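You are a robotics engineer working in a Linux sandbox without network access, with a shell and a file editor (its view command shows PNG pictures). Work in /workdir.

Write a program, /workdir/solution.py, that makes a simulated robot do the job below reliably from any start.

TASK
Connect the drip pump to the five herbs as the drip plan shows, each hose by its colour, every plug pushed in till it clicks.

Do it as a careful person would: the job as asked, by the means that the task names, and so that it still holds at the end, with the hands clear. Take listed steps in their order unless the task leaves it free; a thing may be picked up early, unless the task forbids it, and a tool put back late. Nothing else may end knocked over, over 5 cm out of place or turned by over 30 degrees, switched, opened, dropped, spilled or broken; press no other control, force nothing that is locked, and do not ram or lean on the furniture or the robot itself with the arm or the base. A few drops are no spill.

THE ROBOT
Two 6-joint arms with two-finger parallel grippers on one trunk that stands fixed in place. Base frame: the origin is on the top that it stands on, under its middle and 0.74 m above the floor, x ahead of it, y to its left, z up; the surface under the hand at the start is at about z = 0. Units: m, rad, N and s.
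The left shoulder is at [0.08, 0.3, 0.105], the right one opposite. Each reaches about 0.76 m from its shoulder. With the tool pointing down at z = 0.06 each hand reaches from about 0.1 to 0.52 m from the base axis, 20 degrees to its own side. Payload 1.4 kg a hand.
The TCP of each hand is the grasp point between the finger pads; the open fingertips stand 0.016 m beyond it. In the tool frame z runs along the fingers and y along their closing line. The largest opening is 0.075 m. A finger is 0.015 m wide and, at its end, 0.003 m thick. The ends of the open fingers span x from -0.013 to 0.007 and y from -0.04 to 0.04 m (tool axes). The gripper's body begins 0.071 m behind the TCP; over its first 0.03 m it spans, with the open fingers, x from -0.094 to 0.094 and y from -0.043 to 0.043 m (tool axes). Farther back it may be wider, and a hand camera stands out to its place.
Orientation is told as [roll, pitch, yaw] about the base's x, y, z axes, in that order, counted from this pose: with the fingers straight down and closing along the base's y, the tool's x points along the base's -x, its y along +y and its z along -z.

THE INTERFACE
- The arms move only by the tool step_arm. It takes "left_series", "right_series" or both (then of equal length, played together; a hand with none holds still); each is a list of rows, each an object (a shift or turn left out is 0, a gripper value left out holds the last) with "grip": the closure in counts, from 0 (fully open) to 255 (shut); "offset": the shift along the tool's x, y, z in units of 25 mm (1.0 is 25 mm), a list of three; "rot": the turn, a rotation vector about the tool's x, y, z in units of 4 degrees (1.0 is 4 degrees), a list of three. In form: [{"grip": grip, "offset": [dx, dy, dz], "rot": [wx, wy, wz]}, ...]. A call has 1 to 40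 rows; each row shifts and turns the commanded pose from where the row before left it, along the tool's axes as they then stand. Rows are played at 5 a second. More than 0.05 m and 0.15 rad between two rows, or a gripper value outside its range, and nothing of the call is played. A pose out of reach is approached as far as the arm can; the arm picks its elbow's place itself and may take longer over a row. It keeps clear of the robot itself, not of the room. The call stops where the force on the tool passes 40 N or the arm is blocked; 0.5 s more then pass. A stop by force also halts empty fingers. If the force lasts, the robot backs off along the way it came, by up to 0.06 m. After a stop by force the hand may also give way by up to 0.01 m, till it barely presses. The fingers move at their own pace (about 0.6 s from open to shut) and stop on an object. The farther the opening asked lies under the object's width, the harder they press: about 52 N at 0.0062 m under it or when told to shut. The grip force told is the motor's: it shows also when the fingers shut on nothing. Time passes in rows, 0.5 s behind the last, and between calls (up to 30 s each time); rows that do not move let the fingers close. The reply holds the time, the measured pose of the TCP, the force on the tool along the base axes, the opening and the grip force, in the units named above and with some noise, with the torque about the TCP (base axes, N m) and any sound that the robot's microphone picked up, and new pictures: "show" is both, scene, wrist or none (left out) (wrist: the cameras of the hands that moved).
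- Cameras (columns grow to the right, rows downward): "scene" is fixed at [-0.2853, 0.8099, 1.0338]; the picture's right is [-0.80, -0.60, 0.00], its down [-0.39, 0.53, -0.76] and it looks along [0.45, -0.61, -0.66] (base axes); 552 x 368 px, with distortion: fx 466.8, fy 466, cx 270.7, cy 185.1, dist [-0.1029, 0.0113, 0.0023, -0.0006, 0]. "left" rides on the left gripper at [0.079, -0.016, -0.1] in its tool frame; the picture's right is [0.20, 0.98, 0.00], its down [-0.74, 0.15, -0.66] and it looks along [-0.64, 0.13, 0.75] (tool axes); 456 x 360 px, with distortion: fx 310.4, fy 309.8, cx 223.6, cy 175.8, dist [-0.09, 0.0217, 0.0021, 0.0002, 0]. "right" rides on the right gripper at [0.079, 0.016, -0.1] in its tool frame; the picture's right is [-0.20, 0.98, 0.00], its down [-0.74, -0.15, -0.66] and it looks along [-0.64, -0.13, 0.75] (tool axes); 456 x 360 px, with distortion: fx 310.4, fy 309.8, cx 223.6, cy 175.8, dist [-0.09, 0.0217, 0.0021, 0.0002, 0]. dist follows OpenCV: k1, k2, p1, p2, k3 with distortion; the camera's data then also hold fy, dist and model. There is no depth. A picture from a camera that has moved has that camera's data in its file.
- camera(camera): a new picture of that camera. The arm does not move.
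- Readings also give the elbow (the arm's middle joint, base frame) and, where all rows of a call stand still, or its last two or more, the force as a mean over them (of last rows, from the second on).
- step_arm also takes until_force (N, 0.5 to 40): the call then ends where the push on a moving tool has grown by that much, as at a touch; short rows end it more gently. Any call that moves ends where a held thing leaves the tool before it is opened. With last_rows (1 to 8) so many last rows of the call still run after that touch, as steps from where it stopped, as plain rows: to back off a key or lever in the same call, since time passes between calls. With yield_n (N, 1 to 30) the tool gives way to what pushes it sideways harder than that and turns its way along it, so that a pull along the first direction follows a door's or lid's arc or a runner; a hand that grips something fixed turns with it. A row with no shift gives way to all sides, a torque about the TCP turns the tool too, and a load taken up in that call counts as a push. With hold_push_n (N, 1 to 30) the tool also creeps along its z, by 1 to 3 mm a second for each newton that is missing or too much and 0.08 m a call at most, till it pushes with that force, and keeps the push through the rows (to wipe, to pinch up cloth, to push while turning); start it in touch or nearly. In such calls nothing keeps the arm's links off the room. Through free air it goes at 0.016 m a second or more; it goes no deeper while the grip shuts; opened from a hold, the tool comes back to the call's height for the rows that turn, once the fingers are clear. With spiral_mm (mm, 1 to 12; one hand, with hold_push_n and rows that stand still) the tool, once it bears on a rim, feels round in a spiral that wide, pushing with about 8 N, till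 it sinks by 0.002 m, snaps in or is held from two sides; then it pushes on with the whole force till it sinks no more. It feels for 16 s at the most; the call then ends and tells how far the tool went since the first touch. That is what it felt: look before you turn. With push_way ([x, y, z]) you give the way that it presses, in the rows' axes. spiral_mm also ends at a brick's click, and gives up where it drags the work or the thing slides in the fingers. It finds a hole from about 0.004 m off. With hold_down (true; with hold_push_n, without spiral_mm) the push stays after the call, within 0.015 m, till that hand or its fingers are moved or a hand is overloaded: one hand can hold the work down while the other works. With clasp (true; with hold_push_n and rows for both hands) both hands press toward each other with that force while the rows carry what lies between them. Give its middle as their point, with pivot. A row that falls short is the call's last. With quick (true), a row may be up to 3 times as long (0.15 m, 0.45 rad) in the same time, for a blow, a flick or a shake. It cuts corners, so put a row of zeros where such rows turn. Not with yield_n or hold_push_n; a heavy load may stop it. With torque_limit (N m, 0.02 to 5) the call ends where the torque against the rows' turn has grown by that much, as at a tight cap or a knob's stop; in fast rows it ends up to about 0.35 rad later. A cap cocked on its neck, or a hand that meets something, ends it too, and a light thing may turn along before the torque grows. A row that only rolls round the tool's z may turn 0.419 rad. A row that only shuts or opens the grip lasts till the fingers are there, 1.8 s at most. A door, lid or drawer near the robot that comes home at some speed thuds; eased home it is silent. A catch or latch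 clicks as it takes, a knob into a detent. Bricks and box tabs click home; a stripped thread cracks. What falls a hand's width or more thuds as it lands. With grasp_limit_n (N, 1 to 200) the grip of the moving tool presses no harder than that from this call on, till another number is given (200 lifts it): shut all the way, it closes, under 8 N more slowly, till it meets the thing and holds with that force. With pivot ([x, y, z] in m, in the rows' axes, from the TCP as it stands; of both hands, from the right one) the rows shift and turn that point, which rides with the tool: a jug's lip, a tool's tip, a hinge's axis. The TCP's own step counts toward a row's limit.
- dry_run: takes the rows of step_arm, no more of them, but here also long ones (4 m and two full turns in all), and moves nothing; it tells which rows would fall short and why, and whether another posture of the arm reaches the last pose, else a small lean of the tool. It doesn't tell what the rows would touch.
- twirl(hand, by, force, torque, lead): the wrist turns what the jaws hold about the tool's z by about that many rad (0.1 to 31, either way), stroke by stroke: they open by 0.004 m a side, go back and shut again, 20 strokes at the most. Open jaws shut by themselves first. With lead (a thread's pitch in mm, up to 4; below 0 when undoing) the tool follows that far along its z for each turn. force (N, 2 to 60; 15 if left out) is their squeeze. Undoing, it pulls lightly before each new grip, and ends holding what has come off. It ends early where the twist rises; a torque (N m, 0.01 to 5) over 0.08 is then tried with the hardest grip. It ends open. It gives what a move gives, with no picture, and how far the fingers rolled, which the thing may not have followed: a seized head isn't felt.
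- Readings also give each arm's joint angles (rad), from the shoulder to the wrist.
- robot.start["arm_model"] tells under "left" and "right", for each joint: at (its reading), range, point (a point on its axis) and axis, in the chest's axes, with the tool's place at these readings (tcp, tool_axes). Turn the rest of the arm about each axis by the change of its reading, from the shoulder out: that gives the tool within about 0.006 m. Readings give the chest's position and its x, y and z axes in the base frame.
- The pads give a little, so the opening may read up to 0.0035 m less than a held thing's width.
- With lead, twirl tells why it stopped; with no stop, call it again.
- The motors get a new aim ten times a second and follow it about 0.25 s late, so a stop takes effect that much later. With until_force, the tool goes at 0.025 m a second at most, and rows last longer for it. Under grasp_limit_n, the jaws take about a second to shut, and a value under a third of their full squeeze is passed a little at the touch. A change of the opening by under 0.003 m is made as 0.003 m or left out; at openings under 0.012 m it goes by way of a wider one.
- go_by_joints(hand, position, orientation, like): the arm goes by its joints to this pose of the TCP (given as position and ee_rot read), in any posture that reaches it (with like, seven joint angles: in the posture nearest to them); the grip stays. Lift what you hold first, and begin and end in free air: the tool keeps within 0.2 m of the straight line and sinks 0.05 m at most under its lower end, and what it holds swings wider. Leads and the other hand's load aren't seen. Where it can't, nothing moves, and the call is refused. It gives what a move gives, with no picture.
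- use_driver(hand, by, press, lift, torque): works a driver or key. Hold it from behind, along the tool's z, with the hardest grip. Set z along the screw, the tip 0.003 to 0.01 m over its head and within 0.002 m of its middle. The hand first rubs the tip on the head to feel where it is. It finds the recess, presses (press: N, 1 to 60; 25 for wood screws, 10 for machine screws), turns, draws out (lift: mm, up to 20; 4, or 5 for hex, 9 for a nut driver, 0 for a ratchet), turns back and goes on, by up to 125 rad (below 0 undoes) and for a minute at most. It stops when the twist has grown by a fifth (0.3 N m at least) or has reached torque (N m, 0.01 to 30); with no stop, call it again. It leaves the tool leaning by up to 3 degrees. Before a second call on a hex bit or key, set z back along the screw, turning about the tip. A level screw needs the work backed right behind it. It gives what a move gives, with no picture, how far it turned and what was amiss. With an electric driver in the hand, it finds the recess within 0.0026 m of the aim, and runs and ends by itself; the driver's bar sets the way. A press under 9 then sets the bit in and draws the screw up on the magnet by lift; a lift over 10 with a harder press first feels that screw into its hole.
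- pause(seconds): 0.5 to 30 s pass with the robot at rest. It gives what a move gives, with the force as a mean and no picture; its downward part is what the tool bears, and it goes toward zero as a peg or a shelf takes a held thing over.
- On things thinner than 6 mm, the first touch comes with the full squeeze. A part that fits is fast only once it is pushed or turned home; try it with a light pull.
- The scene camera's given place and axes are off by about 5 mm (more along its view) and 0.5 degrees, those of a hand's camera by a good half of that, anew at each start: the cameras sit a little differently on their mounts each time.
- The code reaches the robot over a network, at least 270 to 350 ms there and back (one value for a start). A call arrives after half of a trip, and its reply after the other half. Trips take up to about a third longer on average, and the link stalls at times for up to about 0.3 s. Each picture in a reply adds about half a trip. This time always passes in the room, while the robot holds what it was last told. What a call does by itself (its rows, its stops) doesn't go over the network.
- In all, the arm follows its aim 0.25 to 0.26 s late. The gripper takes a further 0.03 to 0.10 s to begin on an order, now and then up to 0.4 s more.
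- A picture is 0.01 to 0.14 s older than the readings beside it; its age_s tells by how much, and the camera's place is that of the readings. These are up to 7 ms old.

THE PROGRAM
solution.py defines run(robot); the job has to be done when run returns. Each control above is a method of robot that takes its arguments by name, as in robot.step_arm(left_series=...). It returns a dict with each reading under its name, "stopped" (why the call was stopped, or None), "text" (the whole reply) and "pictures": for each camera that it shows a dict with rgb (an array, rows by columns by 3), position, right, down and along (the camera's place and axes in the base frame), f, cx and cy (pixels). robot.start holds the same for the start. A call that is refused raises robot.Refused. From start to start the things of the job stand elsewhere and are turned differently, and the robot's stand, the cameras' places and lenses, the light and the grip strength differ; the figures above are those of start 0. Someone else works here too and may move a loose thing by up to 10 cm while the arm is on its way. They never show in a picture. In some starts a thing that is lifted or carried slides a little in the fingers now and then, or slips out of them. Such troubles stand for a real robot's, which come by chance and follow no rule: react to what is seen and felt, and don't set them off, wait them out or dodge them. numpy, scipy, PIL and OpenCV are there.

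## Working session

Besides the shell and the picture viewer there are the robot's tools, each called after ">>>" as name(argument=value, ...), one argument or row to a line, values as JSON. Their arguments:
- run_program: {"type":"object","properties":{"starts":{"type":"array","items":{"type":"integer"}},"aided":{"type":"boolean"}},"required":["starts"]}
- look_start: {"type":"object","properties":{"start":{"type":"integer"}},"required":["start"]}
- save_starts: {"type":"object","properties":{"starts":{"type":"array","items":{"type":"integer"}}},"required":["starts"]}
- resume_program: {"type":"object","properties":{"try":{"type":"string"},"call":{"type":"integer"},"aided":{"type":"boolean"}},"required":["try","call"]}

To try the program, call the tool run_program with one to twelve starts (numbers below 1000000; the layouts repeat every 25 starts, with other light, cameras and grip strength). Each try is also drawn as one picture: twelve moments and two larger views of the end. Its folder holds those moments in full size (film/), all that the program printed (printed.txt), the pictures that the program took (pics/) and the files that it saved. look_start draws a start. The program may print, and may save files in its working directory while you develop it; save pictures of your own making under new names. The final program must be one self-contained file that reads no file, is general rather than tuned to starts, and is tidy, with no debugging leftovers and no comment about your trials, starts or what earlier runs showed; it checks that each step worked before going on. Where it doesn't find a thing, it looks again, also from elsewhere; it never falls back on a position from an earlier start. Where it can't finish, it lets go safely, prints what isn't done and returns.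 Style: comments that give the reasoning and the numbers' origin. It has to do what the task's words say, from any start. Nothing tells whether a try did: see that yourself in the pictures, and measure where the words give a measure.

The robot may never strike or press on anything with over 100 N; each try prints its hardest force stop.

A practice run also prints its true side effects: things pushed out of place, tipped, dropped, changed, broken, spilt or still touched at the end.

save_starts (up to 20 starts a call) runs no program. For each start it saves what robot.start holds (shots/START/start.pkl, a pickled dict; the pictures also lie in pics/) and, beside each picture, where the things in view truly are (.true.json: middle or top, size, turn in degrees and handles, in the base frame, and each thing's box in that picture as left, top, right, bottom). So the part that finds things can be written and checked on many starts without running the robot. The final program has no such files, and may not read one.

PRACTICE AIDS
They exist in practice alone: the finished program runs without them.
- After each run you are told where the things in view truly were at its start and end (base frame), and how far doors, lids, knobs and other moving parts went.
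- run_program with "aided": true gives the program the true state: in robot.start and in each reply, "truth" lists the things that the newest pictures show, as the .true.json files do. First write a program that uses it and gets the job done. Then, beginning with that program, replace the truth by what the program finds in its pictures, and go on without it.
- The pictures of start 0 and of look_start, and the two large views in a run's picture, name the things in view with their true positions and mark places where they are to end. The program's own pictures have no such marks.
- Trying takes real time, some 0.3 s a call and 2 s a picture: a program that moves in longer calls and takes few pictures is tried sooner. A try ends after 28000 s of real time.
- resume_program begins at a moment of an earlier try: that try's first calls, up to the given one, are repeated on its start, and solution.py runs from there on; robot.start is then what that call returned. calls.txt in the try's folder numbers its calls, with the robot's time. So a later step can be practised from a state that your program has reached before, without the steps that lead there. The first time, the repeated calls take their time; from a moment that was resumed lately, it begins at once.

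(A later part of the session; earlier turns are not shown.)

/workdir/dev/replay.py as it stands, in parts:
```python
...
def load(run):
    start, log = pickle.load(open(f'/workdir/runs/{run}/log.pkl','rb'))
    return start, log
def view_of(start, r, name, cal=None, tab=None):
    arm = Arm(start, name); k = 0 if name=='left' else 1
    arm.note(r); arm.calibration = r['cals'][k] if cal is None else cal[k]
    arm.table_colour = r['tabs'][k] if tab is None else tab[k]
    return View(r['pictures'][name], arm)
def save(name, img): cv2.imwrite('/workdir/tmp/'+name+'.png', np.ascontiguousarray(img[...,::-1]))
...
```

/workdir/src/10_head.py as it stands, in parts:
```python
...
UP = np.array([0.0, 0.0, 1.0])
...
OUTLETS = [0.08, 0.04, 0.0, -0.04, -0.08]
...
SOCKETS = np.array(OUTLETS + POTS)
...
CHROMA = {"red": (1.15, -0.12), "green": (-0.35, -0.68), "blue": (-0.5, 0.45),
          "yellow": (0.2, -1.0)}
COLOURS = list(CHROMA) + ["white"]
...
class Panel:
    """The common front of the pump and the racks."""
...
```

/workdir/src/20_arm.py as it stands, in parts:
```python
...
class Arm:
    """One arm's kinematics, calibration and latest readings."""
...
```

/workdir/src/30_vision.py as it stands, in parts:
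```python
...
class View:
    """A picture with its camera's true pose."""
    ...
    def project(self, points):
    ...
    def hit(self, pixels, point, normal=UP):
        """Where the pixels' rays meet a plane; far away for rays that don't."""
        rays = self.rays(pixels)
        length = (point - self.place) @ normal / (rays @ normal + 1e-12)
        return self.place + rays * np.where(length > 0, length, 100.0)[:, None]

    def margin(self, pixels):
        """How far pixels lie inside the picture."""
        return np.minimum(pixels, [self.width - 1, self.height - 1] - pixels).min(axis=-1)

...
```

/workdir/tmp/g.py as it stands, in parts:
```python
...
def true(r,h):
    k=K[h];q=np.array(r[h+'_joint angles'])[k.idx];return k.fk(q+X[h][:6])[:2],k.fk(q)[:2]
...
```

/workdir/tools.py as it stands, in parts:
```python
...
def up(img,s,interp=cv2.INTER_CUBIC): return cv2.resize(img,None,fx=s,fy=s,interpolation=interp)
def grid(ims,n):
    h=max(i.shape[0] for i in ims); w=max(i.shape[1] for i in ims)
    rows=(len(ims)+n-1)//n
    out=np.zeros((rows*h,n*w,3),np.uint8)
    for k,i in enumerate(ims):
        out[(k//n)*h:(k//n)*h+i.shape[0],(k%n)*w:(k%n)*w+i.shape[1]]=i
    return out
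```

```bash
cd /workdir && cat dev/t_survey.py dev/t_grasp.py dev/t7.py dev/t_restore.py dev/replay.py dev/pics.py
```

```text
SURVEY = [(0.2, 0.2, 0.12, -50, 6), (0.2, 0.3, 0.1, -30, 0), (0.22, 0.36, 0.08, 17, 0),
          (0.20, 0.30, 0.15, 10, 15), (0.32, 0.30, 0.08, 0, 40), (0.26, 0.20, 0.13, -35, 15),
          (0.17, 0.12, 0.19, -65, 20), (0.26, -0.04, 0.08, -60, 38), (0.26, 0.0, 0.14, -5, 20),
          (0.32, 0.04, 0.08, 0, 40), (0.22, 0.04, 0.14, 45, 12), (0.27, 0.27, 0.10, 55, 30)]

def park(rig, arm):
    rig.travel(arm, arm.reach(np.array([0.2, 0.45 * arm.side, 0.16]), hand_axes(0.7 * arm.side, 0.45))[0])

def survey(rig):
    for arm in rig.arms:
        rig.slide(arm, np.array([0.27, 0.28 * arm.side, 0.16]), hand_axes(0, np.radians(12)), rest=2)
        print('lag', np.round((arm.command - arm.q) * 1000)); rig.reset_aim(arm); print('lag', np.round((arm.command - arm.q) * 1000), rig.reply['text'][-200:])
    park(rig, rig.arms[1])
    views = []
    for arm in rig.arms:
        mine = []
        rig.tag = 'survey'
        for i, (x, y, z, yaw, tilt) in enumerate(SURVEY):
            q, miss = arm.reach(np.array([x, y * arm.side, z]), hand_axes(np.radians(yaw) * arm.side, np.radians(tilt)))
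            mine.append(rig.travel(arm, q, rest=2, look=True, grip=OPEN if i < 3 else SHUT))
        arm.table_colour = np.median([c for c in (v.table_colour() for v in mine) if c is not None], axis=0)
        views += mine
        rig.tag = 'x'
        park(rig, arm)
    adj = Adjustment(rig.arms, views, rig.panel)
    print('fit', np.round(adj.run(), 2), 'panel', adj.panel.middle, adj.panel.yaw)
    rig.panel = adj.panel
    return adj

class Grasp:
    def __init__(self, seat, axis, reverse=False):
        self.seat, self.axis, self.reverse = seat, axis, reverse

    @classmethod
    def planned(cls, tilt=TILT, roll=0.0, reverse=False, back=0.0065):
        up, forward = np.array([-np.sin(tilt), 0, -np.cos(tilt)]), np.array([-np.cos(tilt), 0, np.sin(tilt)])
        depth = (BARREL_R - 0.0015 - 0.011 * abs(np.sin(roll))) / np.cos(roll)
        return cls(np.array([0.007, 0, 0.016]) + depth * up + back * forward, -forward if reverse else forward, reverse)

    def pose(self, place, yaw, pitch=0.0, roll=0.0):
        up = np.cross(self.axis, [0, -1.0 if self.reverse else 1.0, 0]); up /= np.linalg.norm(up)
        axes = turn(yaw * UP) @ turn([0, -pitch, 0]) @ turn([roll, 0, 0]) @ np.array([self.axis, np.cross(up, self.axis), up])
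        return place - axes @ self.seat, axes
    def plug(self, colour, pose):
        return Plug(colour, pose[0] + pose[1] @ self.seat, pose[1] @ self.axis)

def show(p): return '%s %s yaw %.1f pitch %.1f q %.2f' % (p.colour, np.round(p.place * 1000, 1), np.degrees(p.yaw), np.degrees(p.pitch), getattr(p, 'quality', 0))
def showg(g): return 'seat %s tilt %.1f skew %.1f' % (np.round(g.seat * 1000, 1), np.degrees(np.arctan2(g.axis[2], -g.axis[0])), np.degrees(g.axis[1]))

def in_hand(view, colour, grasp, spread=(0.003, 0.0008, 0.002, 0.015, 0.06)):
    plug = fit_plug([view], grasp.plug(colour, view.tool), np.array(spread))
    g = Grasp(view.tool[1].T @ (plug.place - view.tool[0]), view.tool[1].T @ plug.axis, grasp.reverse)
    print('  in hand', showg(g), 'q %.2f' % plug.quality)
    return g

def pick(rig, arm, plug, grasp):
    place, axes = grasp.pose(plug.place, plug.yaw)
    q, miss = arm.reach(place + 0.06 * UP, axes)
    print('pick', arm.name, show(plug), 'miss %.4f' % miss, showg(grasp))
    rig.tag = 'hover1'
    v1 = rig.travel(arm, q, grip=grip_for(0.03), rest=2, look=True)
    plug = min(find_plugs(v1, plug.colour, rig.panel), key=lambda p: np.linalg.norm(p.place - plug.place))
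    print('  seen', show(plug))
    place, axes = grasp.pose(plug.place, plug.yaw)
    rig.tag = 'hover2'
    rig.settle(arm, place + 0.024 * UP, axes, tolerance=0.002)
    v2 = rig.look(arm)
    plug = fit_plug([v1, v2], plug, np.array([0.003, 0.002, 0.0015, 0.1, 0.06]))
    print('  fit ', show(plug))
    place, axes = grasp.pose(plug.place, plug.yaw)
    rig.tag = 'down'
    rig.settle(arm, place, axes, tolerance=0.001, tries=3)
    rig.tag = 'shut'
    rig.follow(arm, [], grip=SHUT, rest=1)
    print('  gap', arm.opening)
    now, now_axes = arm.pose
    g = Grasp(now_axes.T @ (plug.place - now) * [1, 0, 1], now_axes.T @ heading(np.arctan2(*(now_axes @ grasp.axis)[1::-1]), plug.pitch))
    print('  expect ', showg(g))
    rig.tag = 'lifted'
    v = rig.slide(arm, place + 0.07 * UP, axes, rest=1, look=True)
    return in_hand(v, plug.colour, g)

def run(robot):
    rig = restore(robot, '018_start0', 43)
    arm = rig.arms[0]; panel = rig.panel
    t = np.radians(43.3)
    grasp = Grasp(np.array([-0.0026, 0.0011, 0.0174]), np.array([-np.cos(t), 0, np.sin(t)]))
    target = panel.socket(4) + [0.004, 0.0012, -0.0003]
    pin = grasp.seat + PIN_END * grasp.axis
    goal = grasp.pose(target, panel.yaw)[1]
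    def tip(): return np.round((arm.pose[0] + arm.pose[1] @ pin - target) * 1000, 1)
    def tw(): return np.round(np.degrees(turn_vector(arm.pose[1] @ goal.T)), 1)
    def at(d, y, z): return grasp.pose(target + (d * 0.001 - PIN_END) * panel.inward + y * 0.001 * panel.left + z * 0.001 * UP, panel.yaw)
    try:
        for y, z, push, mm in ((0, -14, 8, 4), (0, 0, 8, 4), (0, 2.5, 8, 4), (0, -2.5, 8, 4), (2.5, 0, 8, 4), (-2.5, 0, 8, 4), (0, 2.5, 3, 4), (0, -2.5, 3, 4), (2.5, 0, 3, 4), (-2.5, 0, 3, 4), (0, 2.5, 8, 7), (0, -2.5, 8, 7), (2.5, 0, 8, 7), (-2.5, 0, 8, 7)):
            rig.tag = 'before'
            rig.reset_aim(arm)
            rig.settle(arm, *at(-4, y, z), tolerance=0.001, tries=3)
            a = tip(); t0 = rig.reply['time']
            rig.tag = 'in'
            r = rig.take(robot.step_arm(left_series=[{}] * 3, hold_push_n=push, spiral_mm=mm, push_way=grasp.axis.tolist(), show='wrist'))
            print('SPIRAL', y, z, push, mm, 'from', a, '->', tip(), tw(), 'F', np.round(arm.force), 'truth', truth(rig, 'green plug', target), rig.heard, 'dt %.1f' % (r['time'] - t0))
            print('   ', [l for l in r['text'].split('\n') if not l.startswith(('left', 'right', 'chest', 'time', 'truth'))], r['stopped'])
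            rig.tag = 'out'
            rig.reset_aim(arm)
            print('  relaxed', tip(), tw())
            place, axes = arm.pose
            for back in (0.015, 0.012, 0.012):
                rig.slide(arm, arm.pose[0] - back * panel.inward, goal, rest=1, step=0.008)
                if tip()[0] < -4: break
            print('  out', tip())
    finally:
        pickle.dump((rig.start, rig.log), open('log.pkl', 'wb'))
def restore(robot, run, call):
    start, log = pickle.load(open(f'/workdir/runs/{run}/log.pkl', 'rb'))
    class R: pass
    R.start = start
    rig = Rig(R); rig.robot = robot
    r = log[call - 1]
    assert abs(r['time'] - robot.start['time']) < 30, (r['time'], robot.start['time'])
    for k, a in enumerate(rig.arms):
        a.calibration, a.table_colour = r['cals'][k], r['tabs'][k]
        a.note(robot.start); a.aim, a.command, a.slack = r['aims'][k], r['commands'][k], r['slacks'][k]
    rig.panel = Panel(*r['panel']); rig.start = start; rig.reply = robot.start
    rig.log = log[:call]
    return rig
def truth(rig, name, near):
    T = [np.array(t['centre']) for t in rig.reply.get('truth', []) if t['name'] == name]
    return np.round(min(T, key=lambda c: np.linalg.norm(c - near)) * 1000, 1) if T else None
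import os
os.environ['OMP_NUM_THREADS']='1'
import glob, pickle, numpy as np, cv2
exec(''.join(open(f).read() for f in sorted(glob.glob('/workdir/src/[1-9]*.py'))))
from tools import up, grid
def load(run):
    start, log = pickle.load(open(f'/workdir/runs/{run}/log.pkl','rb'))
    return start, log
def view_of(start, r, name, cal=None, tab=None):
    arm = Arm(start, name); k = 0 if name=='left' else 1
    arm.note(r); arm.calibration = r['cals'][k] if cal is None else cal[k]
    arm.table_colour = r['tabs'][k] if tab is None else tab[k]
    return View(r['pictures'][name], arm)
def save(name, img): cv2.imwrite('/workdir/tmp/'+name+'.png', np.ascontiguousarray(img[...,::-1]))
def draw_plug(v, im, p, s, origin, col=(255,0,255)):
    along, radius, angle = plug_outline()
    sw=np.cross(p.axis,v.place-p.place); sw/=np.linalg.norm(sw)
    out=np.outer(np.cos(angle),np.cross(sw,p.axis))+np.outer(np.sin(angle),sw)
    for u in v.project(np.vstack([p.place+np.outer(along,p.axis)+out*radius[:,None],p.place+PIN_END*p.axis])):
        cv2.circle(im,tuple(np.round((u-origin+0.5)*s-0.5).astype(int)),1,col,-1)
def draw_ring(v, im, c, P, s, origin, col=(0,255,255)):
    a=np.radians(np.arange(0,360,20))
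    for r in (0.0085,0.0035):
        for u in v.project(c+r*(np.outer(np.cos(a),P.left)+np.outer(np.sin(a),UP))):
            cv2.circle(im,tuple(np.round((u-origin+0.5)*s-0.5).astype(int)),1,col,-1)
def crop_at(v, pt, w=55, h=50, s=3.5):
    c=np.clip(v.project(pt)[0].astype(int),[w,h],[v.width-w,v.height-h])
    im=v.rgb[c[1]-h:c[1]+h,c[0]-w:c[0]+w]
    return up(np.clip(255*(im/v.arm.table_colour*0.55)**0.8,0,255).astype(np.uint8),s), c-[w,h]
def label(im,t):
    im=np.ascontiguousarray(im[::-1,::-1]); cv2.putText(im,t,(5,15),0,0.5,(255,255,0),1); return im
np.set_printoptions(suppress=True,linewidth=200)
exec(open('/workdir/dev/replay.py').read())
import sys
run=sys.argv[1]; tags=sys.argv[2].split(','); n=int(sys.argv[3]) if len(sys.argv)>3 else 4
sel=eval('slice(%s)'%sys.argv[4]) if len(sys.argv)>4 else slice(None)
start,log=load(run)
ims=[]
for i,r in enumerate(log):
    for name,p in r['pictures'].items():
        if r['tag'] in tags and name!='scene':
            im=np.ascontiguousarray(p['rgb'][::-1,::-1])
            cv2.putText(im,f"{i} {r['tag']} {name[0]}",(5,15),0,0.5,(255,255,0),1); ims.append(im)
ims=ims[sel]
print(len(ims)); save('p',grid(ims,n))
```

```bash
cd /workdir && cat dev/t5.py | sed -n 55,140p && cat tools.py && cat tmp/e.py && ls runs
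```

```text
    panel = rig.panel
    rig.heard = ''
    goal = grasp.pose(socket, panel.yaw)[1]
    trim = np.zeros(3)
    start = grasp.plug('', arm.pose)
    lead = arm.command - arm.q
    pin = grasp.seat + PIN_END * grasp.axis
    tip0 = arm.pose[0] + arm.pose[1] @ pin
    depth = panel.inward @ (tip0 - socket)
    for force in (2, 5, 8, 11, 14, 17, 20, 23, 26, 29, 32, 35):
        place, axes = arm.pose
        tip = place + axes @ pin
        depth = panel.inward @ (tip - socket)
        trimmed = turn(trim) @ goal
        want = tip0 + (max(depth, 0.004) - panel.inward @ (tip0 - socket)) * panel.inward
        q = arm.solve(want - trimmed @ pin, trimmed, arm.q)[0]
        _, _, points, directions = arm.chain(q)
        torque = np.cross(directions, want - points) @ panel.inward * force
        give = torque / Arm.STIFFNESS
        give[3:5] += arm.calibration[15:17] * torque[3:5]
        rig.follow(arm, [q + lead + give], rest=1, step=0.004)
        place, axes = arm.pose
        qq = arm.q.copy(); qq[3:5] -= arm.calibration[15:17] * torque[3:5]
        place, axes = arm.true_pose(qq)
        twist = turn_vector(goal @ axes.T)
        trim = np.clip(trim + 0.7 * twist, -0.12, 0.12)
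        print('    F', force, 'tip', np.round((place + axes @ pin - socket) * 1000, 1), 'twist', np.round(np.degrees(twist), 1), 'trim', np.round(np.degrees(trim), 1), np.round(arm.force), arm.opening, rig.heard)
        if 'snap' in rig.heard or rig.reply['stopped']:
            break
    # relax
    qq = arm.solve(place, axes, arm.q)[0]
    rig.follow(arm, [qq + lead + give * 0.1], rest=2, step=0.015)
    place, axes = arm.pose
    print('    relaxed tip', np.round((place + axes @ pin - socket) * 1000, 1), 'twist', np.round(np.degrees(turn_vector(goal @ axes.T)), 1), np.round(arm.force))
    return 'snap' in rig.heard

def insert(rig, arm, colour, grasp, index):
    panel = rig.panel
    target = panel.socket(index)
    place, axes = grasp.pose(target - (PIN_END + 0.012) * panel.inward - 0.012 * UP - 0.0067 * arm.side * panel.left, panel.yaw)
    q, miss = arm.reach(place + 0.015 * UP - 0.008 * panel.inward, axes)
    rig.tag = 'pre'
    rig.travel(arm, q, rest=1)
    rig.tag = 'low'
    rig.settle(arm, place, axes, tolerance=0.0015)
    view = rig.look(arm)
    grasp = in_hand(view, colour, grasp)
    off, quality = fit_sockets(view, panel, target[None], np.array([0.001, 0.003, 0.003]))
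    print('  ring', np.round(off * 1000, 1), 'q %.2f' % quality)
    target = target + off
    rig.tag = 'aligned'
    rig.settle(arm, *grasp.pose(target - (PIN_END + 0.004) * panel.inward, panel.yaw))
    view = rig.look(arm)
    g2 = in_hand(view, colour, grasp, (0.002, 0.0005, 0.001, 0.01, 0.03))
    off, quality = fit_sockets(view, panel, target[None], np.array([0.001, 0.0015, 0.0015]))
    print('  ring', np.round(off * 1000, 1), 'q %.2f' % quality)
    rig.tag = 'pushed'
    ok = push(rig, arm, grasp, target)
    rig.look(arm)
    now, now_axes = arm.pose
    rig.tag = 'opened'
    rig.follow(arm, [], grip=grip_for(0.026), rest=2)
    print('  opened', np.round((arm.pose[0] - now) * 1000, 1), np.round(arm.force))
    rig.tag = 'away'
    v = rig.slide(arm, now + 0.035 * UP - 0.015 * panel.inward, now_axes, rest=1, look=True)
    p = fit_plug([v], Plug(colour, target - BARREL_HALF * panel.inward, panel.inward), np.array([0.003, 0.002, 0.002, 0.04, 0.04]))
    print('  seated', show(p), np.round((p.place - target) * 1000, 1), 'snap', ok)

def run(robot):
    rig = Rig(robot)
    try:
        adj = survey(rig)
        L, R = rig.arms
        for colour, side, arm, index in (('green', -1, L, 4), ('white', 1, R, 3), ('yellow', -1, L, 5), ('red', -1, L, 2)):
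            plug = [p for p in adj.plugs if p.colour == colour and p.place[1] * side > 0][0]
            g = pick(rig, arm, plug, Grasp.planned())
            insert(rig, arm, colour, g, index)
            park(rig, arm)
    finally:
        pickle.dump((robot.start, rig.log), open('log.pkl', 'wb'))
import cv2, numpy as np, pickle, json, glob
def up(img,s,interp=cv2.INTER_CUBIC): return cv2.resize(img,None,fx=s,fy=s,interpolation=interp)
def grid(ims,n):
    h=max(i.shape[0] for i in ims); w=max(i.shape[1] for i in ims)
    rows=(len(ims)+n-1)//n
    out=np.zeros((rows*h,n*w,3),np.uint8)
    for k,i in enumerate(ims):
        out[(k//n)*h:(k//n)*h+i.shape[0],(k%n)*w:(k%n)*w+i.shape[1]]=i
    return out
import json,glob,numpy as np
for s in range(25):
    T={}
    for f in glob.glob(f'shots/{s}/pics/*.true.json'):
        d=json.load(open(f)); d=d if isinstance(d,list) else d.get('things',d)
        for t in d: T[(t['name'],tuple(t['centre']))]=t
    out=[]
    for c in ['blue','yellow','red','white','green']:
        H=[t for k,t in T.items() if k[0]==c+' hose']; P=[t for k,t in T.items() if k[0]==c+' plug']
        s_=c[0].upper()+':'
        for p in sorted(P,key=lambda p:-p['centre'][1]):
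            pc=np.array(p['centre'])
            if H:
                e=min(H[0]['corners'],key=lambda e:np.linalg.norm(pc-e)); a=pc-e; yaw=np.degrees(np.arctan2(a[1],a[0]))
            else: yaw=np.nan
            s_+='(%3.0f,%4.0f%s|%.0f)'%(pc[0]*1000,pc[1]*1000,'' if pc[2]<.0095 else ',z%.0f'%(pc[2]*1000),yaw)
        if len(P)<2 and H: s_+='h%.0f'%(H[0]['centre'][0]*1000)
        out.append(s_)
    print(s,' '.join(out))
002_start1
004_start3
005_start0
005_start11
005_start18
005_start5
006_start5
007_start0
007_start14
007_start3
008_start0
009_start0
010_start0
011_start0
012_start0
013_start0
014_start0
015_start0
016_start0
017_start0
018_start0
019_start0
019_start1
019_start11
019_start14
019_start3
019_start5
020_start0
021_start0
```

```bash
cd /workdir && python tmp/e.py
```

```text
0 B:(401,-375|-90)h397 Y:(205, 283|79)(136,-181|-98) R:(364, 196|93)(381,-272|-90) W:(238, 130|85)(211,-339|-93) G:(305, 202|95)(333,-267|-85)
1 B:(273, 145|90)(346,-316|-74) Y:(257, 364|71)( 91, -75|-112) R:(374, 171|82)(273,-286|-106) W:(234,-224|-79)h197 G:(308, 315|90)(411,-137|-65)
2 B:(346, 353|95)(422,-110|-82) Y:(149,-236|-93)h159 R:(304,-290,z10|-101)h324 W:(256, 240|95)(371,-214|-68) G:(320, 255|82)h299
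3 B:(293, 268|87)(286,-201|-93) Y:(225, 275|80)(139,-187|-100) R:(381, 297|85)(265,-148|-124) W:(226,  82|85)(194,-386|-93) G:(374,-332|-79)h338
4 B:(188,  25,z13|139)(350,-391|-90) Y:(172, 299|93)(187,-170|-90) R:(384, 235|87)(365,-234|-93) W:(198,-324|-93)h208 G:(277,-323|-79)h268
5 B:(318, 379|90)(328, -90|-90) Y:(179, 325|87)(141,-143|-93) R:(367, 294|90)(384,-175|-90) W:(240, 204|87)(218,-265|-93) G:(350, 190|74)(277,-273|-93)
6 B:(273, 178|93)(292,-291|-87) Y:(165, 326|90)(153,-143|-93) R:(365, 199|98)(372,-269|-93) W:(208, 133|98)(257,-333|-85) G:(280, 299|98)(417,-147|-68)
7 B:(345, 289|85)(415,-172|-74) Y:(194, 317|85)(149,-150|-95) R:(417, 178|82)(357,-287|-98) W:(216, 153|101)(303,-308|-77) G:(244, 223|95)(335,-236|-71)
8 B:(361, 136|90)(346,-333|-93) Y:(297, 374|74)(182, -80|-103) R:(405, 240|90)(406,-229|-90) W:(342,  84|54)(243,-361|-87) G:(232, 223|101)(300,-241|-82)
9 B:(402, 419|87)h387 Y:(156, 403|95)h176 R:(336, 234|93)h346 W:h240 G:(302, 279|87)h292
10 B:(306, 217|80)h280 Y:(293, 333|77)(173,-120|-104) R:(386, 304|90)(392,-165|-87) W:(231, 312|82)(241,-155|-85) G:(347, 329|82)(290,-136|-98)
11 B:(263, 238|90)(272,-230|-90) Y:(156, 199|90)(150,-270|-90) R:(364, 313|93)(379,-156|-90) W:(172, 349|98)(238,-116|-82) G:(282, 332|93)(312,-136|-85)
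12 B:(259, 116|87)(244,-353|-93) Y:(366, 159|90)(290,-301|-103) R:(383, 281|93)(388,-188|-87) W:(244, 312|87)(225,-156|-93) G:(307, 192|85)(408,-256|-59)
13 B:(278,  95|103)(395,-359|-77) Y:(190,-250|-87)h182 R:(371, 218|90)(393,-250|-87) W:(262, 306|87)(240,-163|-93) G:(364, 345|85)(308,-121|-98)
14 B:(365,-327|-62)h294 Y:(138, 151|93)(166,-317|-85) R:(367, 250|87)(468,-138,z123|-35) W:(252, 225|77)(140,-230|-109) G:(388, 165|82)(277,-289|-111)
15 B:(288, -17|87)(272,-486|-93) Y:(224, 256|85)(178,-211|-95) R:(403,  39|87)(380,-429|-93) W:(245,  52|87)(283,-415|-79) G:(319,-342|-98)h350
16 B:(230, 310|95)(276,-156|-85) Y:(124, 196|95)(177,-270|-82) R:(353, 349|93)(371,-119|-87) W:(285, 309|85)(218,-154|-93) G:(339, 271|87)(323,-198|-90)
17 B:(281, 182|90)(285,-287|-90) Y:(153,-130|-93)h159 R:(397,  98|90)(358,-369|-95) W:(241, 121|87)h228 G:(331, 309|98)(401,-155|-82)
18 B:(245, 186|90)(345,-268|-72) Y:(121, 240|98)(174,-226|-82) R:(332, 178|95)(382,-288|-85) W:(285, 152|79)(260,-315|-87) G:(272, 277|103)(232,-176|-118)
19 B:(256, 478|101)(335,  15|-79) Y:(136, 312|95)(191,-153|-82) R:(348, 335|95)(334,-127|-107) W:(338, 402|85)(228, -53|-107) G:(403, 245|79)(335,-218|-101)
20 B:(388, 318|73)(256,-129|-114) Y:(146, 129|101)(169,-337|-95) R:(389, 227|87)(364,-241|-93) W:(217,-204|-85)h204 G:(319, 286|98)(334,-180|-85)
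21 B:(265, 137|93)(271,-332|-90) Y:(192,  71|87)h188 R:(419,  46|68)(275,-398|-98) W:(333, 245|95)(389,-221|-82) G:(406, 102|90)(404,-367|-93)
22 B:(369, 236|87)(326,-232|-95) Y:(311, 398|60)(176, -40|-87) R:(360, 441|87)(317, -26|-93) W:(244, 337|95)(235,-130|-98) G:(302, 311|90)h305
23 B:(420, 104|93)(350,-358|-106) Y:(206, 352|85)(161,-114|-95) R:(385, 193,z10|101)(363,-265|-109) W:(235, 118|93)(249,-351|-87) G:(319, 159|90)(397,-301|-77)
24 B:(279, 154|90)(267,-315|-90) Y:(274, 344|72)(151,-109|-106) R:(371, 286|93)(386,-182|-87) W:(302, 139|60)(162,-303|-98) G:(396, 203|90)(398,-266|-90)
```

View /workdir/start0/pics/000_scene.png

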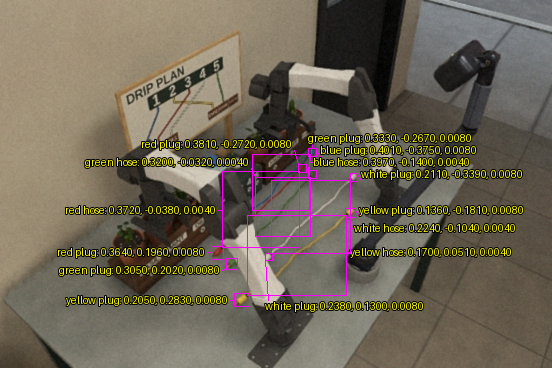

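```bash
cd /workdir && cat > tmp/a.py <<'E'
exec(open('/workdir/dev/replay.py').read())
ims=[]
for run in ('007_start0','007_start14','007_start3'):
    start,log=load(run)
    for i,r in enumerate(log):
        if r['tag']=='plan':
            for name,p in r['pictures'].items():
                if name!='scene': ims.append(np.ascontiguousarray(p['rgb'][::-1,::-1])); print(run,i,name,r[name+'_position'],r[name+'_ee_rot'])
save('p',grid(ims,3))
E
python tmp/a.py
```

```text
007_start0 15 left [0.2213, 0.0388, 0.2988] [-0.063, -1.295, 0.054]
007_start0 29 right [0.2217, -0.0402, 0.2979] [0.047, -1.299, -0.037]
007_start14 15 left [0.2183, 0.0403, 0.2981] [-0.042, -1.297, 0.033]
007_start14 29 right [0.2185, -0.0373, 0.2981] [0.07, -1.293, -0.066]
007_start3 15 left [0.2195, 0.0404, 0.2962] [-0.047, -1.295, 0.04]
007_start3 29 right [0.2203, -0.0399, 0.2966] [0.061, -1.293, -0.053]
```

View /workdir/tmp/p.png

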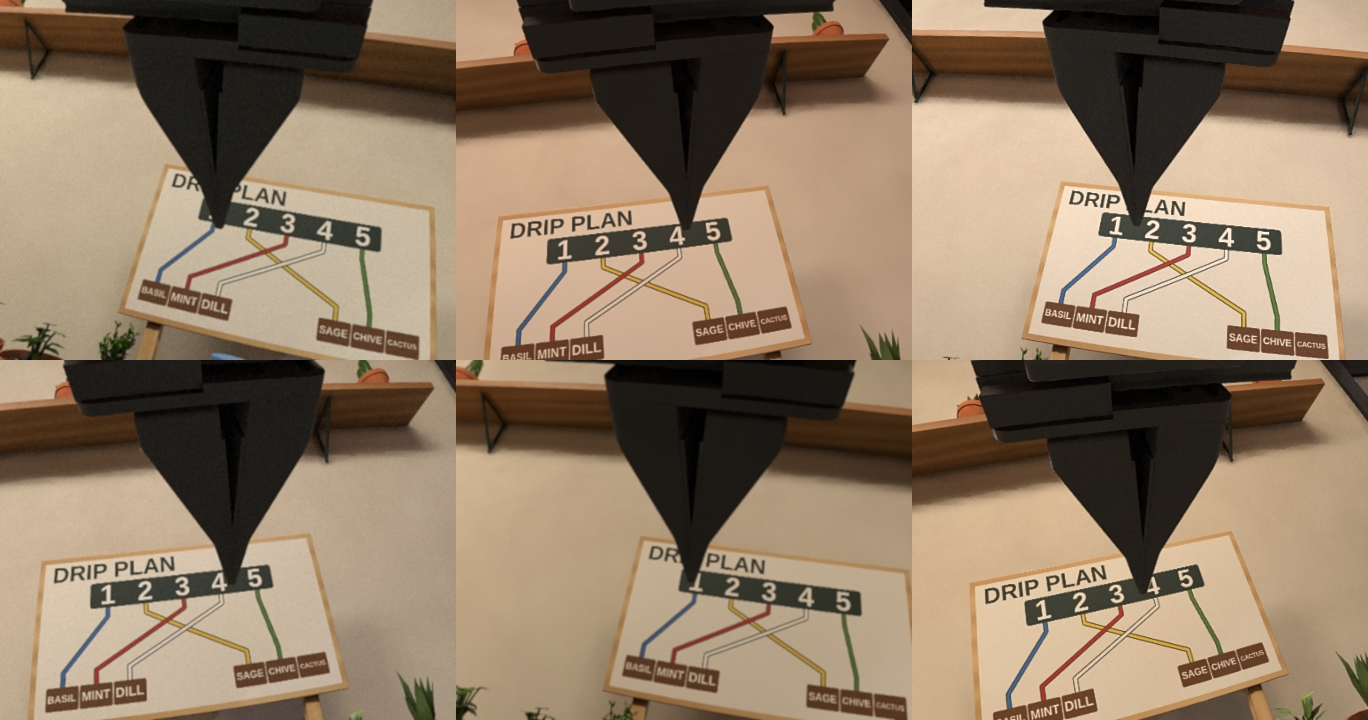

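```bash
cd /workdir && cat > tmp/a.py <<'E'
exec(open('/workdir/dev/replay.py').read())
ims=[]
import json
names=set()
for s in range(25):
    for f in glob.glob(f'shots/{s}/pics/*.true.json'):
        d=json.load(open(f)); d=d if isinstance(d,list) else d.get('things',d)
        names|={t['name'] for t in d}
print(names)
for s in (0,1,9,14,19,22):
    st=pickle.load(open(f'shots/{s}/start.pkl','rb'))
    v=View(st['pictures']['scene'])
    im=up(v.rgb,1.0).copy()
    for x in (0,0.1,0.2):
        for y in (-0.1,0,0.1):
            u=v.project(np.array([x,y,0]))[0]; cv2.circle(im,tuple(u.round().astype(int)),2,(255,0,255) if x or y else (0,255,255),-1)
    ims.append(up(im[0:368,200:552],1.3))
    if s==0: print(v.hit([[365,272]],np.zeros(3)))
save('p',grid(ims,3))
E
python tmp/a.py
```

```text
{'red hose', 'blue plug', 'red plug', 'yellow hose', 'green plug', 'white hose', 'blue hose', 'green hose', 'white plug', 'yellow plug'}
[[-0.00830988 -0.00671834 -0.        ]]
```

View /workdir/tmp/p.png

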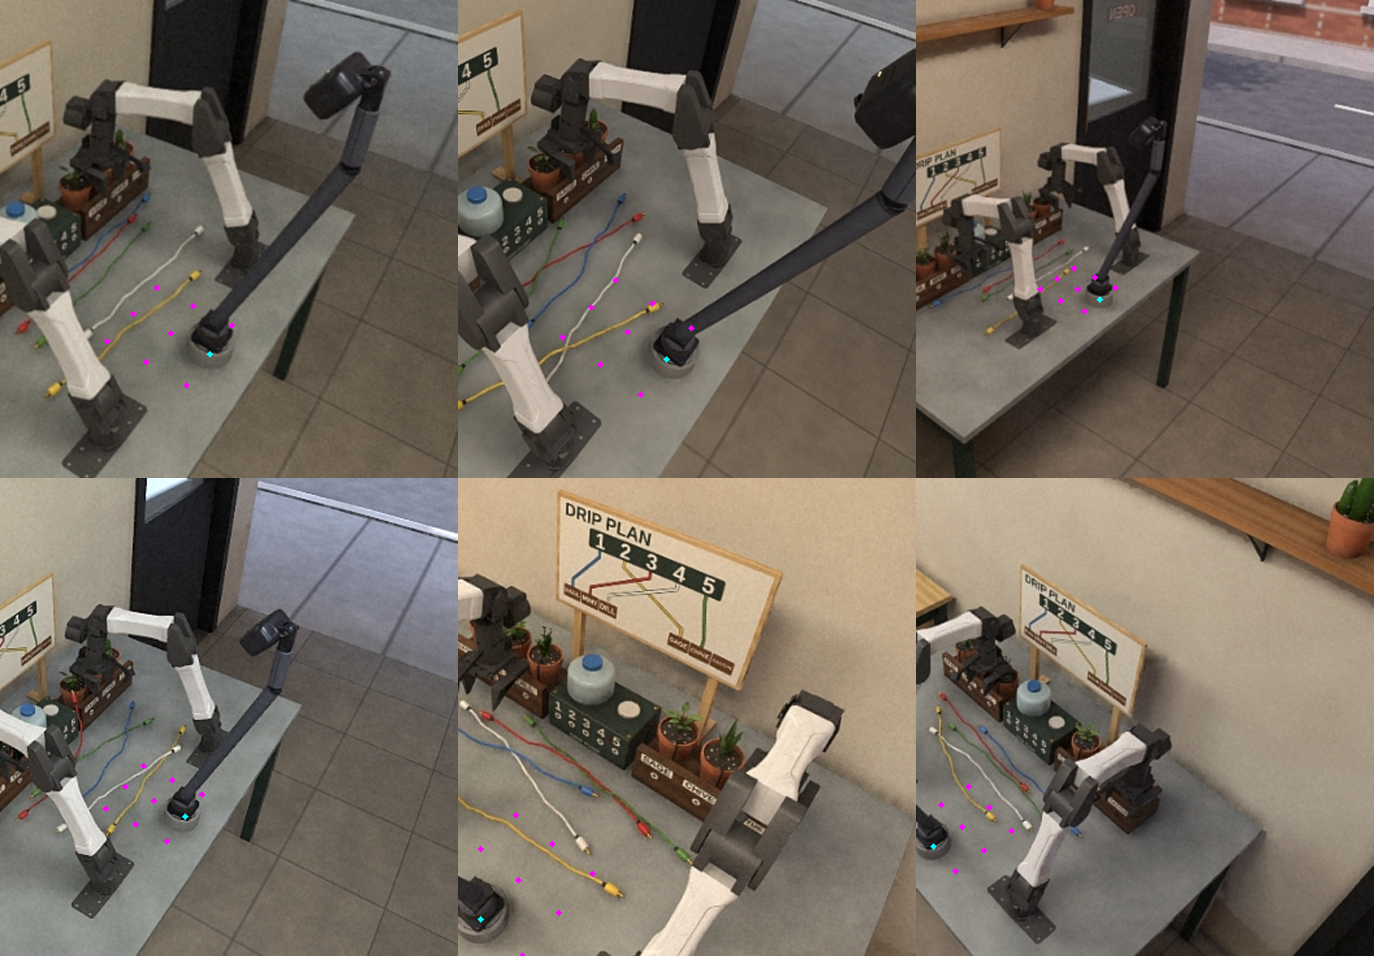

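```bash
cd /workdir
cat > src/35_plan.py <<'E'
def read_plan(view, panel):
    """{colour: (outlet, pot)} as indices of SOCKETS, or None if the plan doesn't show clearly.

    The plan draws the pump as a dark bar with five outlets and, below it, the racks as two brown
    bars with three pots each, all in their real order. Each line starts and ends upright."""
    # Square-on picture of the board, 1 mm a pixel; its exact distance only changes the scale.
    left, height = np.meshgrid(np.arange(0.38, -0.38, -0.001), np.arange(0.46, 0.14, -0.001))
    points = ((panel.middle + 0.12 * panel.inward) * [1, 1, 0]
              + left[..., None] * panel.left + height[..., None] * UP)
    pixels = view.project(points.reshape(-1, 3)).reshape(*left.shape, 2).astype(np.float32)
    image = cv2.remap(view.rgb, pixels, None, cv2.INTER_LINEAR).astype(np.float32) + 4
    shown = view.margin(pixels) >= 0
    middle = image[120:230, 260:500][shown[120:230, 260:500]]
    if len(middle) < 5000:
        return None
    image /= np.percentile(middle, 70, axis=0)          # the paper becomes 1, 1, 1
    chroma, value = np.log(image[..., ::2] / image[..., 1:2]), image.mean(axis=2)

    def bars(mask, width):
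        """Boxes (left, top, width, height) of the level bars of about this width, from the left."""
        mask = cv2.morphologyEx((mask & shown).astype(np.uint8), cv2.MORPH_CLOSE, np.ones((3, 21)))
        mask = cv2.morphologyEx(mask, cv2.MORPH_OPEN, np.ones((15, 71)))
        return sorted(tuple(box[:4]) for box in cv2.connectedComponentsWithStats(mask)[2][1:]
                      if 0.85 < box[2] / width < 1.15 and box[3] < 60)

    pump = bars((value < 0.45) & (chroma[..., 0] < 0.05), 262)
    racks = bars((value < 0.55) & (chroma[..., 0] > 0.2), 129)
    if len(pump) != 1 or len(racks) != 2:
        return None

    def line_at(column, row):
        patch = np.s_[int(row) - 2:int(row) + 3, int(column) - 8:int(column) + 9]
        across, brightness = chroma[patch].mean(axis=0), value[patch].mean(axis=0)
        strongest = across[np.linalg.norm(across, axis=1).argmax()]
        if np.linalg.norm(strongest) > 0.25:
            return max(CHROMA, key=lambda c: strongest @ CHROMA[c] / np.linalg.norm(CHROMA[c]))
        return "white" if brightness.min() < 0.88 * brightness.max() else None     # by its outline

    x, y, width, height = pump[0]
    tops = [line_at(x + (k + 0.5) * width / 5, y + height + 9) for k in range(5)]
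    ends = [line_at(x + (k + 0.5) * width / 3, y - 10) for x, y, width, _ in racks for k in range(3)]
    print("plan", pump, racks, tops, ends)  #DBG
    if any(tops.count(colour) != 1 or ends.count(colour) != 1 for colour in COLOURS):
        return None
    return {colour: (tops.index(colour), len(OUTLETS) + ends.index(colour)) for colour in COLOURS}


E
cat > tmp/a.py <<'E'
exec(open('/workdir/dev/replay.py').read())
for run in ('007_start0','007_start14','007_start3'):
    start,log=load(run)
    last=log[-1]
    cal=[np.r_[c[:15],Arm.PRIOR[15:]] for c in last['cals']]
    for i,r in enumerate(log):
        if r['tag']=='plan':
            for name,p in r['pictures'].items():
                if name!='scene':
                    v=view_of(start,r,name,cal,[np.ones(3)]*2)
                    print(run,name,read_plan(v,Panel(*last['panel'])))
E
python tmp/a.py
```

```text
007_start0 left None
007_start0 right None
007_start14 left None
007_start14 right None
007_start3 left None
007_start3 right None
```

```bash
cd /workdir && cat > tmp/a.py <<'E'
exec(open('/workdir/dev/replay.py').read())
src=open('src/35_plan.py').read().replace("    if len(pump) != 1","    ims.append(np.clip(image*200,0,255).astype(np.uint8)); print(pump,racks, image[100,300:500:40].round(2).tolist())\n    if len(pump) != 1")
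ims=[]
exec(src)
for run in ('007_start0','007_start14','007_start3'):
    start,log=load(run)
    last=log[-1]; print(last['panel'])
    cal=[np.r_[c[:15],Arm.PRIOR[15:]] for c in last['cals']]
    for i,r in enumerate(log):
        if r['tag']=='plan':
            for name,p in r['pictures'].items():
                if name!='scene':
                    v=view_of(start,r,name,cal,[np.ones(3)]*2)
                    print(run,name,read_plan(v,Panel(*last['panel'])))
save('p',grid(ims,2))
E
python tmp/a.py
```

```text
(np.float64(0.41840519684184063), np.float64(-0.005345639037433918), np.float64(-0.006395208938894362))
[(np.int32(172), np.int32(85), np.int32(260), np.int32(35))] [] [[0.7900000214576721, 0.8100000023841858, 0.8299999833106995], [0.30000001192092896, 0.3499999940395355, 0.3400000035762787], [0.2800000011920929, 0.3100000023841858, 0.3199999928474426], [0.2800000011920929, 0.3199999928474426, 0.3199999928474426], [1.0099999904632568, 1.0099999904632568, 1.0099999904632568]]
007_start0 left None
[(np.int32(187), np.int32(88), np.int32(259), np.int32(35))] [] [[0.3100000023841858, 0.3499999940395355, 0.3499999940395355], [0.30000001192092896, 0.3400000035762787, 0.3400000035762787], [0.30000001192092896, 0.33000001311302185, 0.33000001311302185], [0.8299999833106995, 0.8700000047683716, 0.8799999952316284], [1.0199999809265137, 1.0199999809265137, 1.0199999809265137]]
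007_start0 right None
(np.float64(0.4177621245685089), np.float64(0.00243357335363384), np.float64(0.003179519779052018))
[(np.int32(212), np.int32(81), np.int32(261), np.int32(35))] [] [[0.3100000023841858, 0.3499999940395355, 0.3499999940395355], [0.5799999833106995, 0.6100000143051147, 0.6100000143051147], [0.28999999165534973, 0.3400000035762787, 0.33000001311302185], [0.28999999165534973, 0.33000001311302185, 0.33000001311302185], [0.2800000011920929, 0.3199999928474426, 0.3100000023841858]]
007_start14 left None
[(np.int32(198), np.int32(85), np.int32(261), np.int32(34))] [] [[0.30000001192092896, 0.3400000035762787, 0.3400000035762787], [0.3100000023841858, 0.3400000035762787, 0.3400000035762787], [0.4399999976158142, 0.4399999976158142, 0.4300000071525574], [0.28999999165534973, 0.33000001311302185, 0.33000001311302185], [0.6800000071525574, 0.6899999976158142, 0.6899999976158142]]
007_start14 right None
(np.float64(0.42372553745031966), np.float64(-0.049156773994352275), np.float64(-0.00041661823960151354))
[(np.int32(189), np.int32(80), np.int32(227), np.int32(34))] [] [[0.28999999165534973, 0.33000001311302185, 0.3199999928474426], [0.2800000011920929, 0.33000001311302185, 0.3199999928474426], [0.4699999988079071, 0.49000000953674316, 0.4699999988079071], [0.7099999785423279, 0.7400000095367432, 0.75], [1.0199999809265137, 1.0099999904632568, 1.0099999904632568]]
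007_start3 left None
[(np.int32(169), np.int32(79), np.int32(260), np.int32(37))] [] [[0.7400000095367432, 0.7599999904632568, 0.7599999904632568], [0.1899999976158142, 0.1899999976158142, 0.1899999976158142], [0.28999999165534973, 0.33000001311302185, 0.3100000023841858], [0.2800000011920929, 0.3100000023841858, 0.3100000023841858], [1.0, 1.0, 0.9900000095367432]]
007_start3 right None
```

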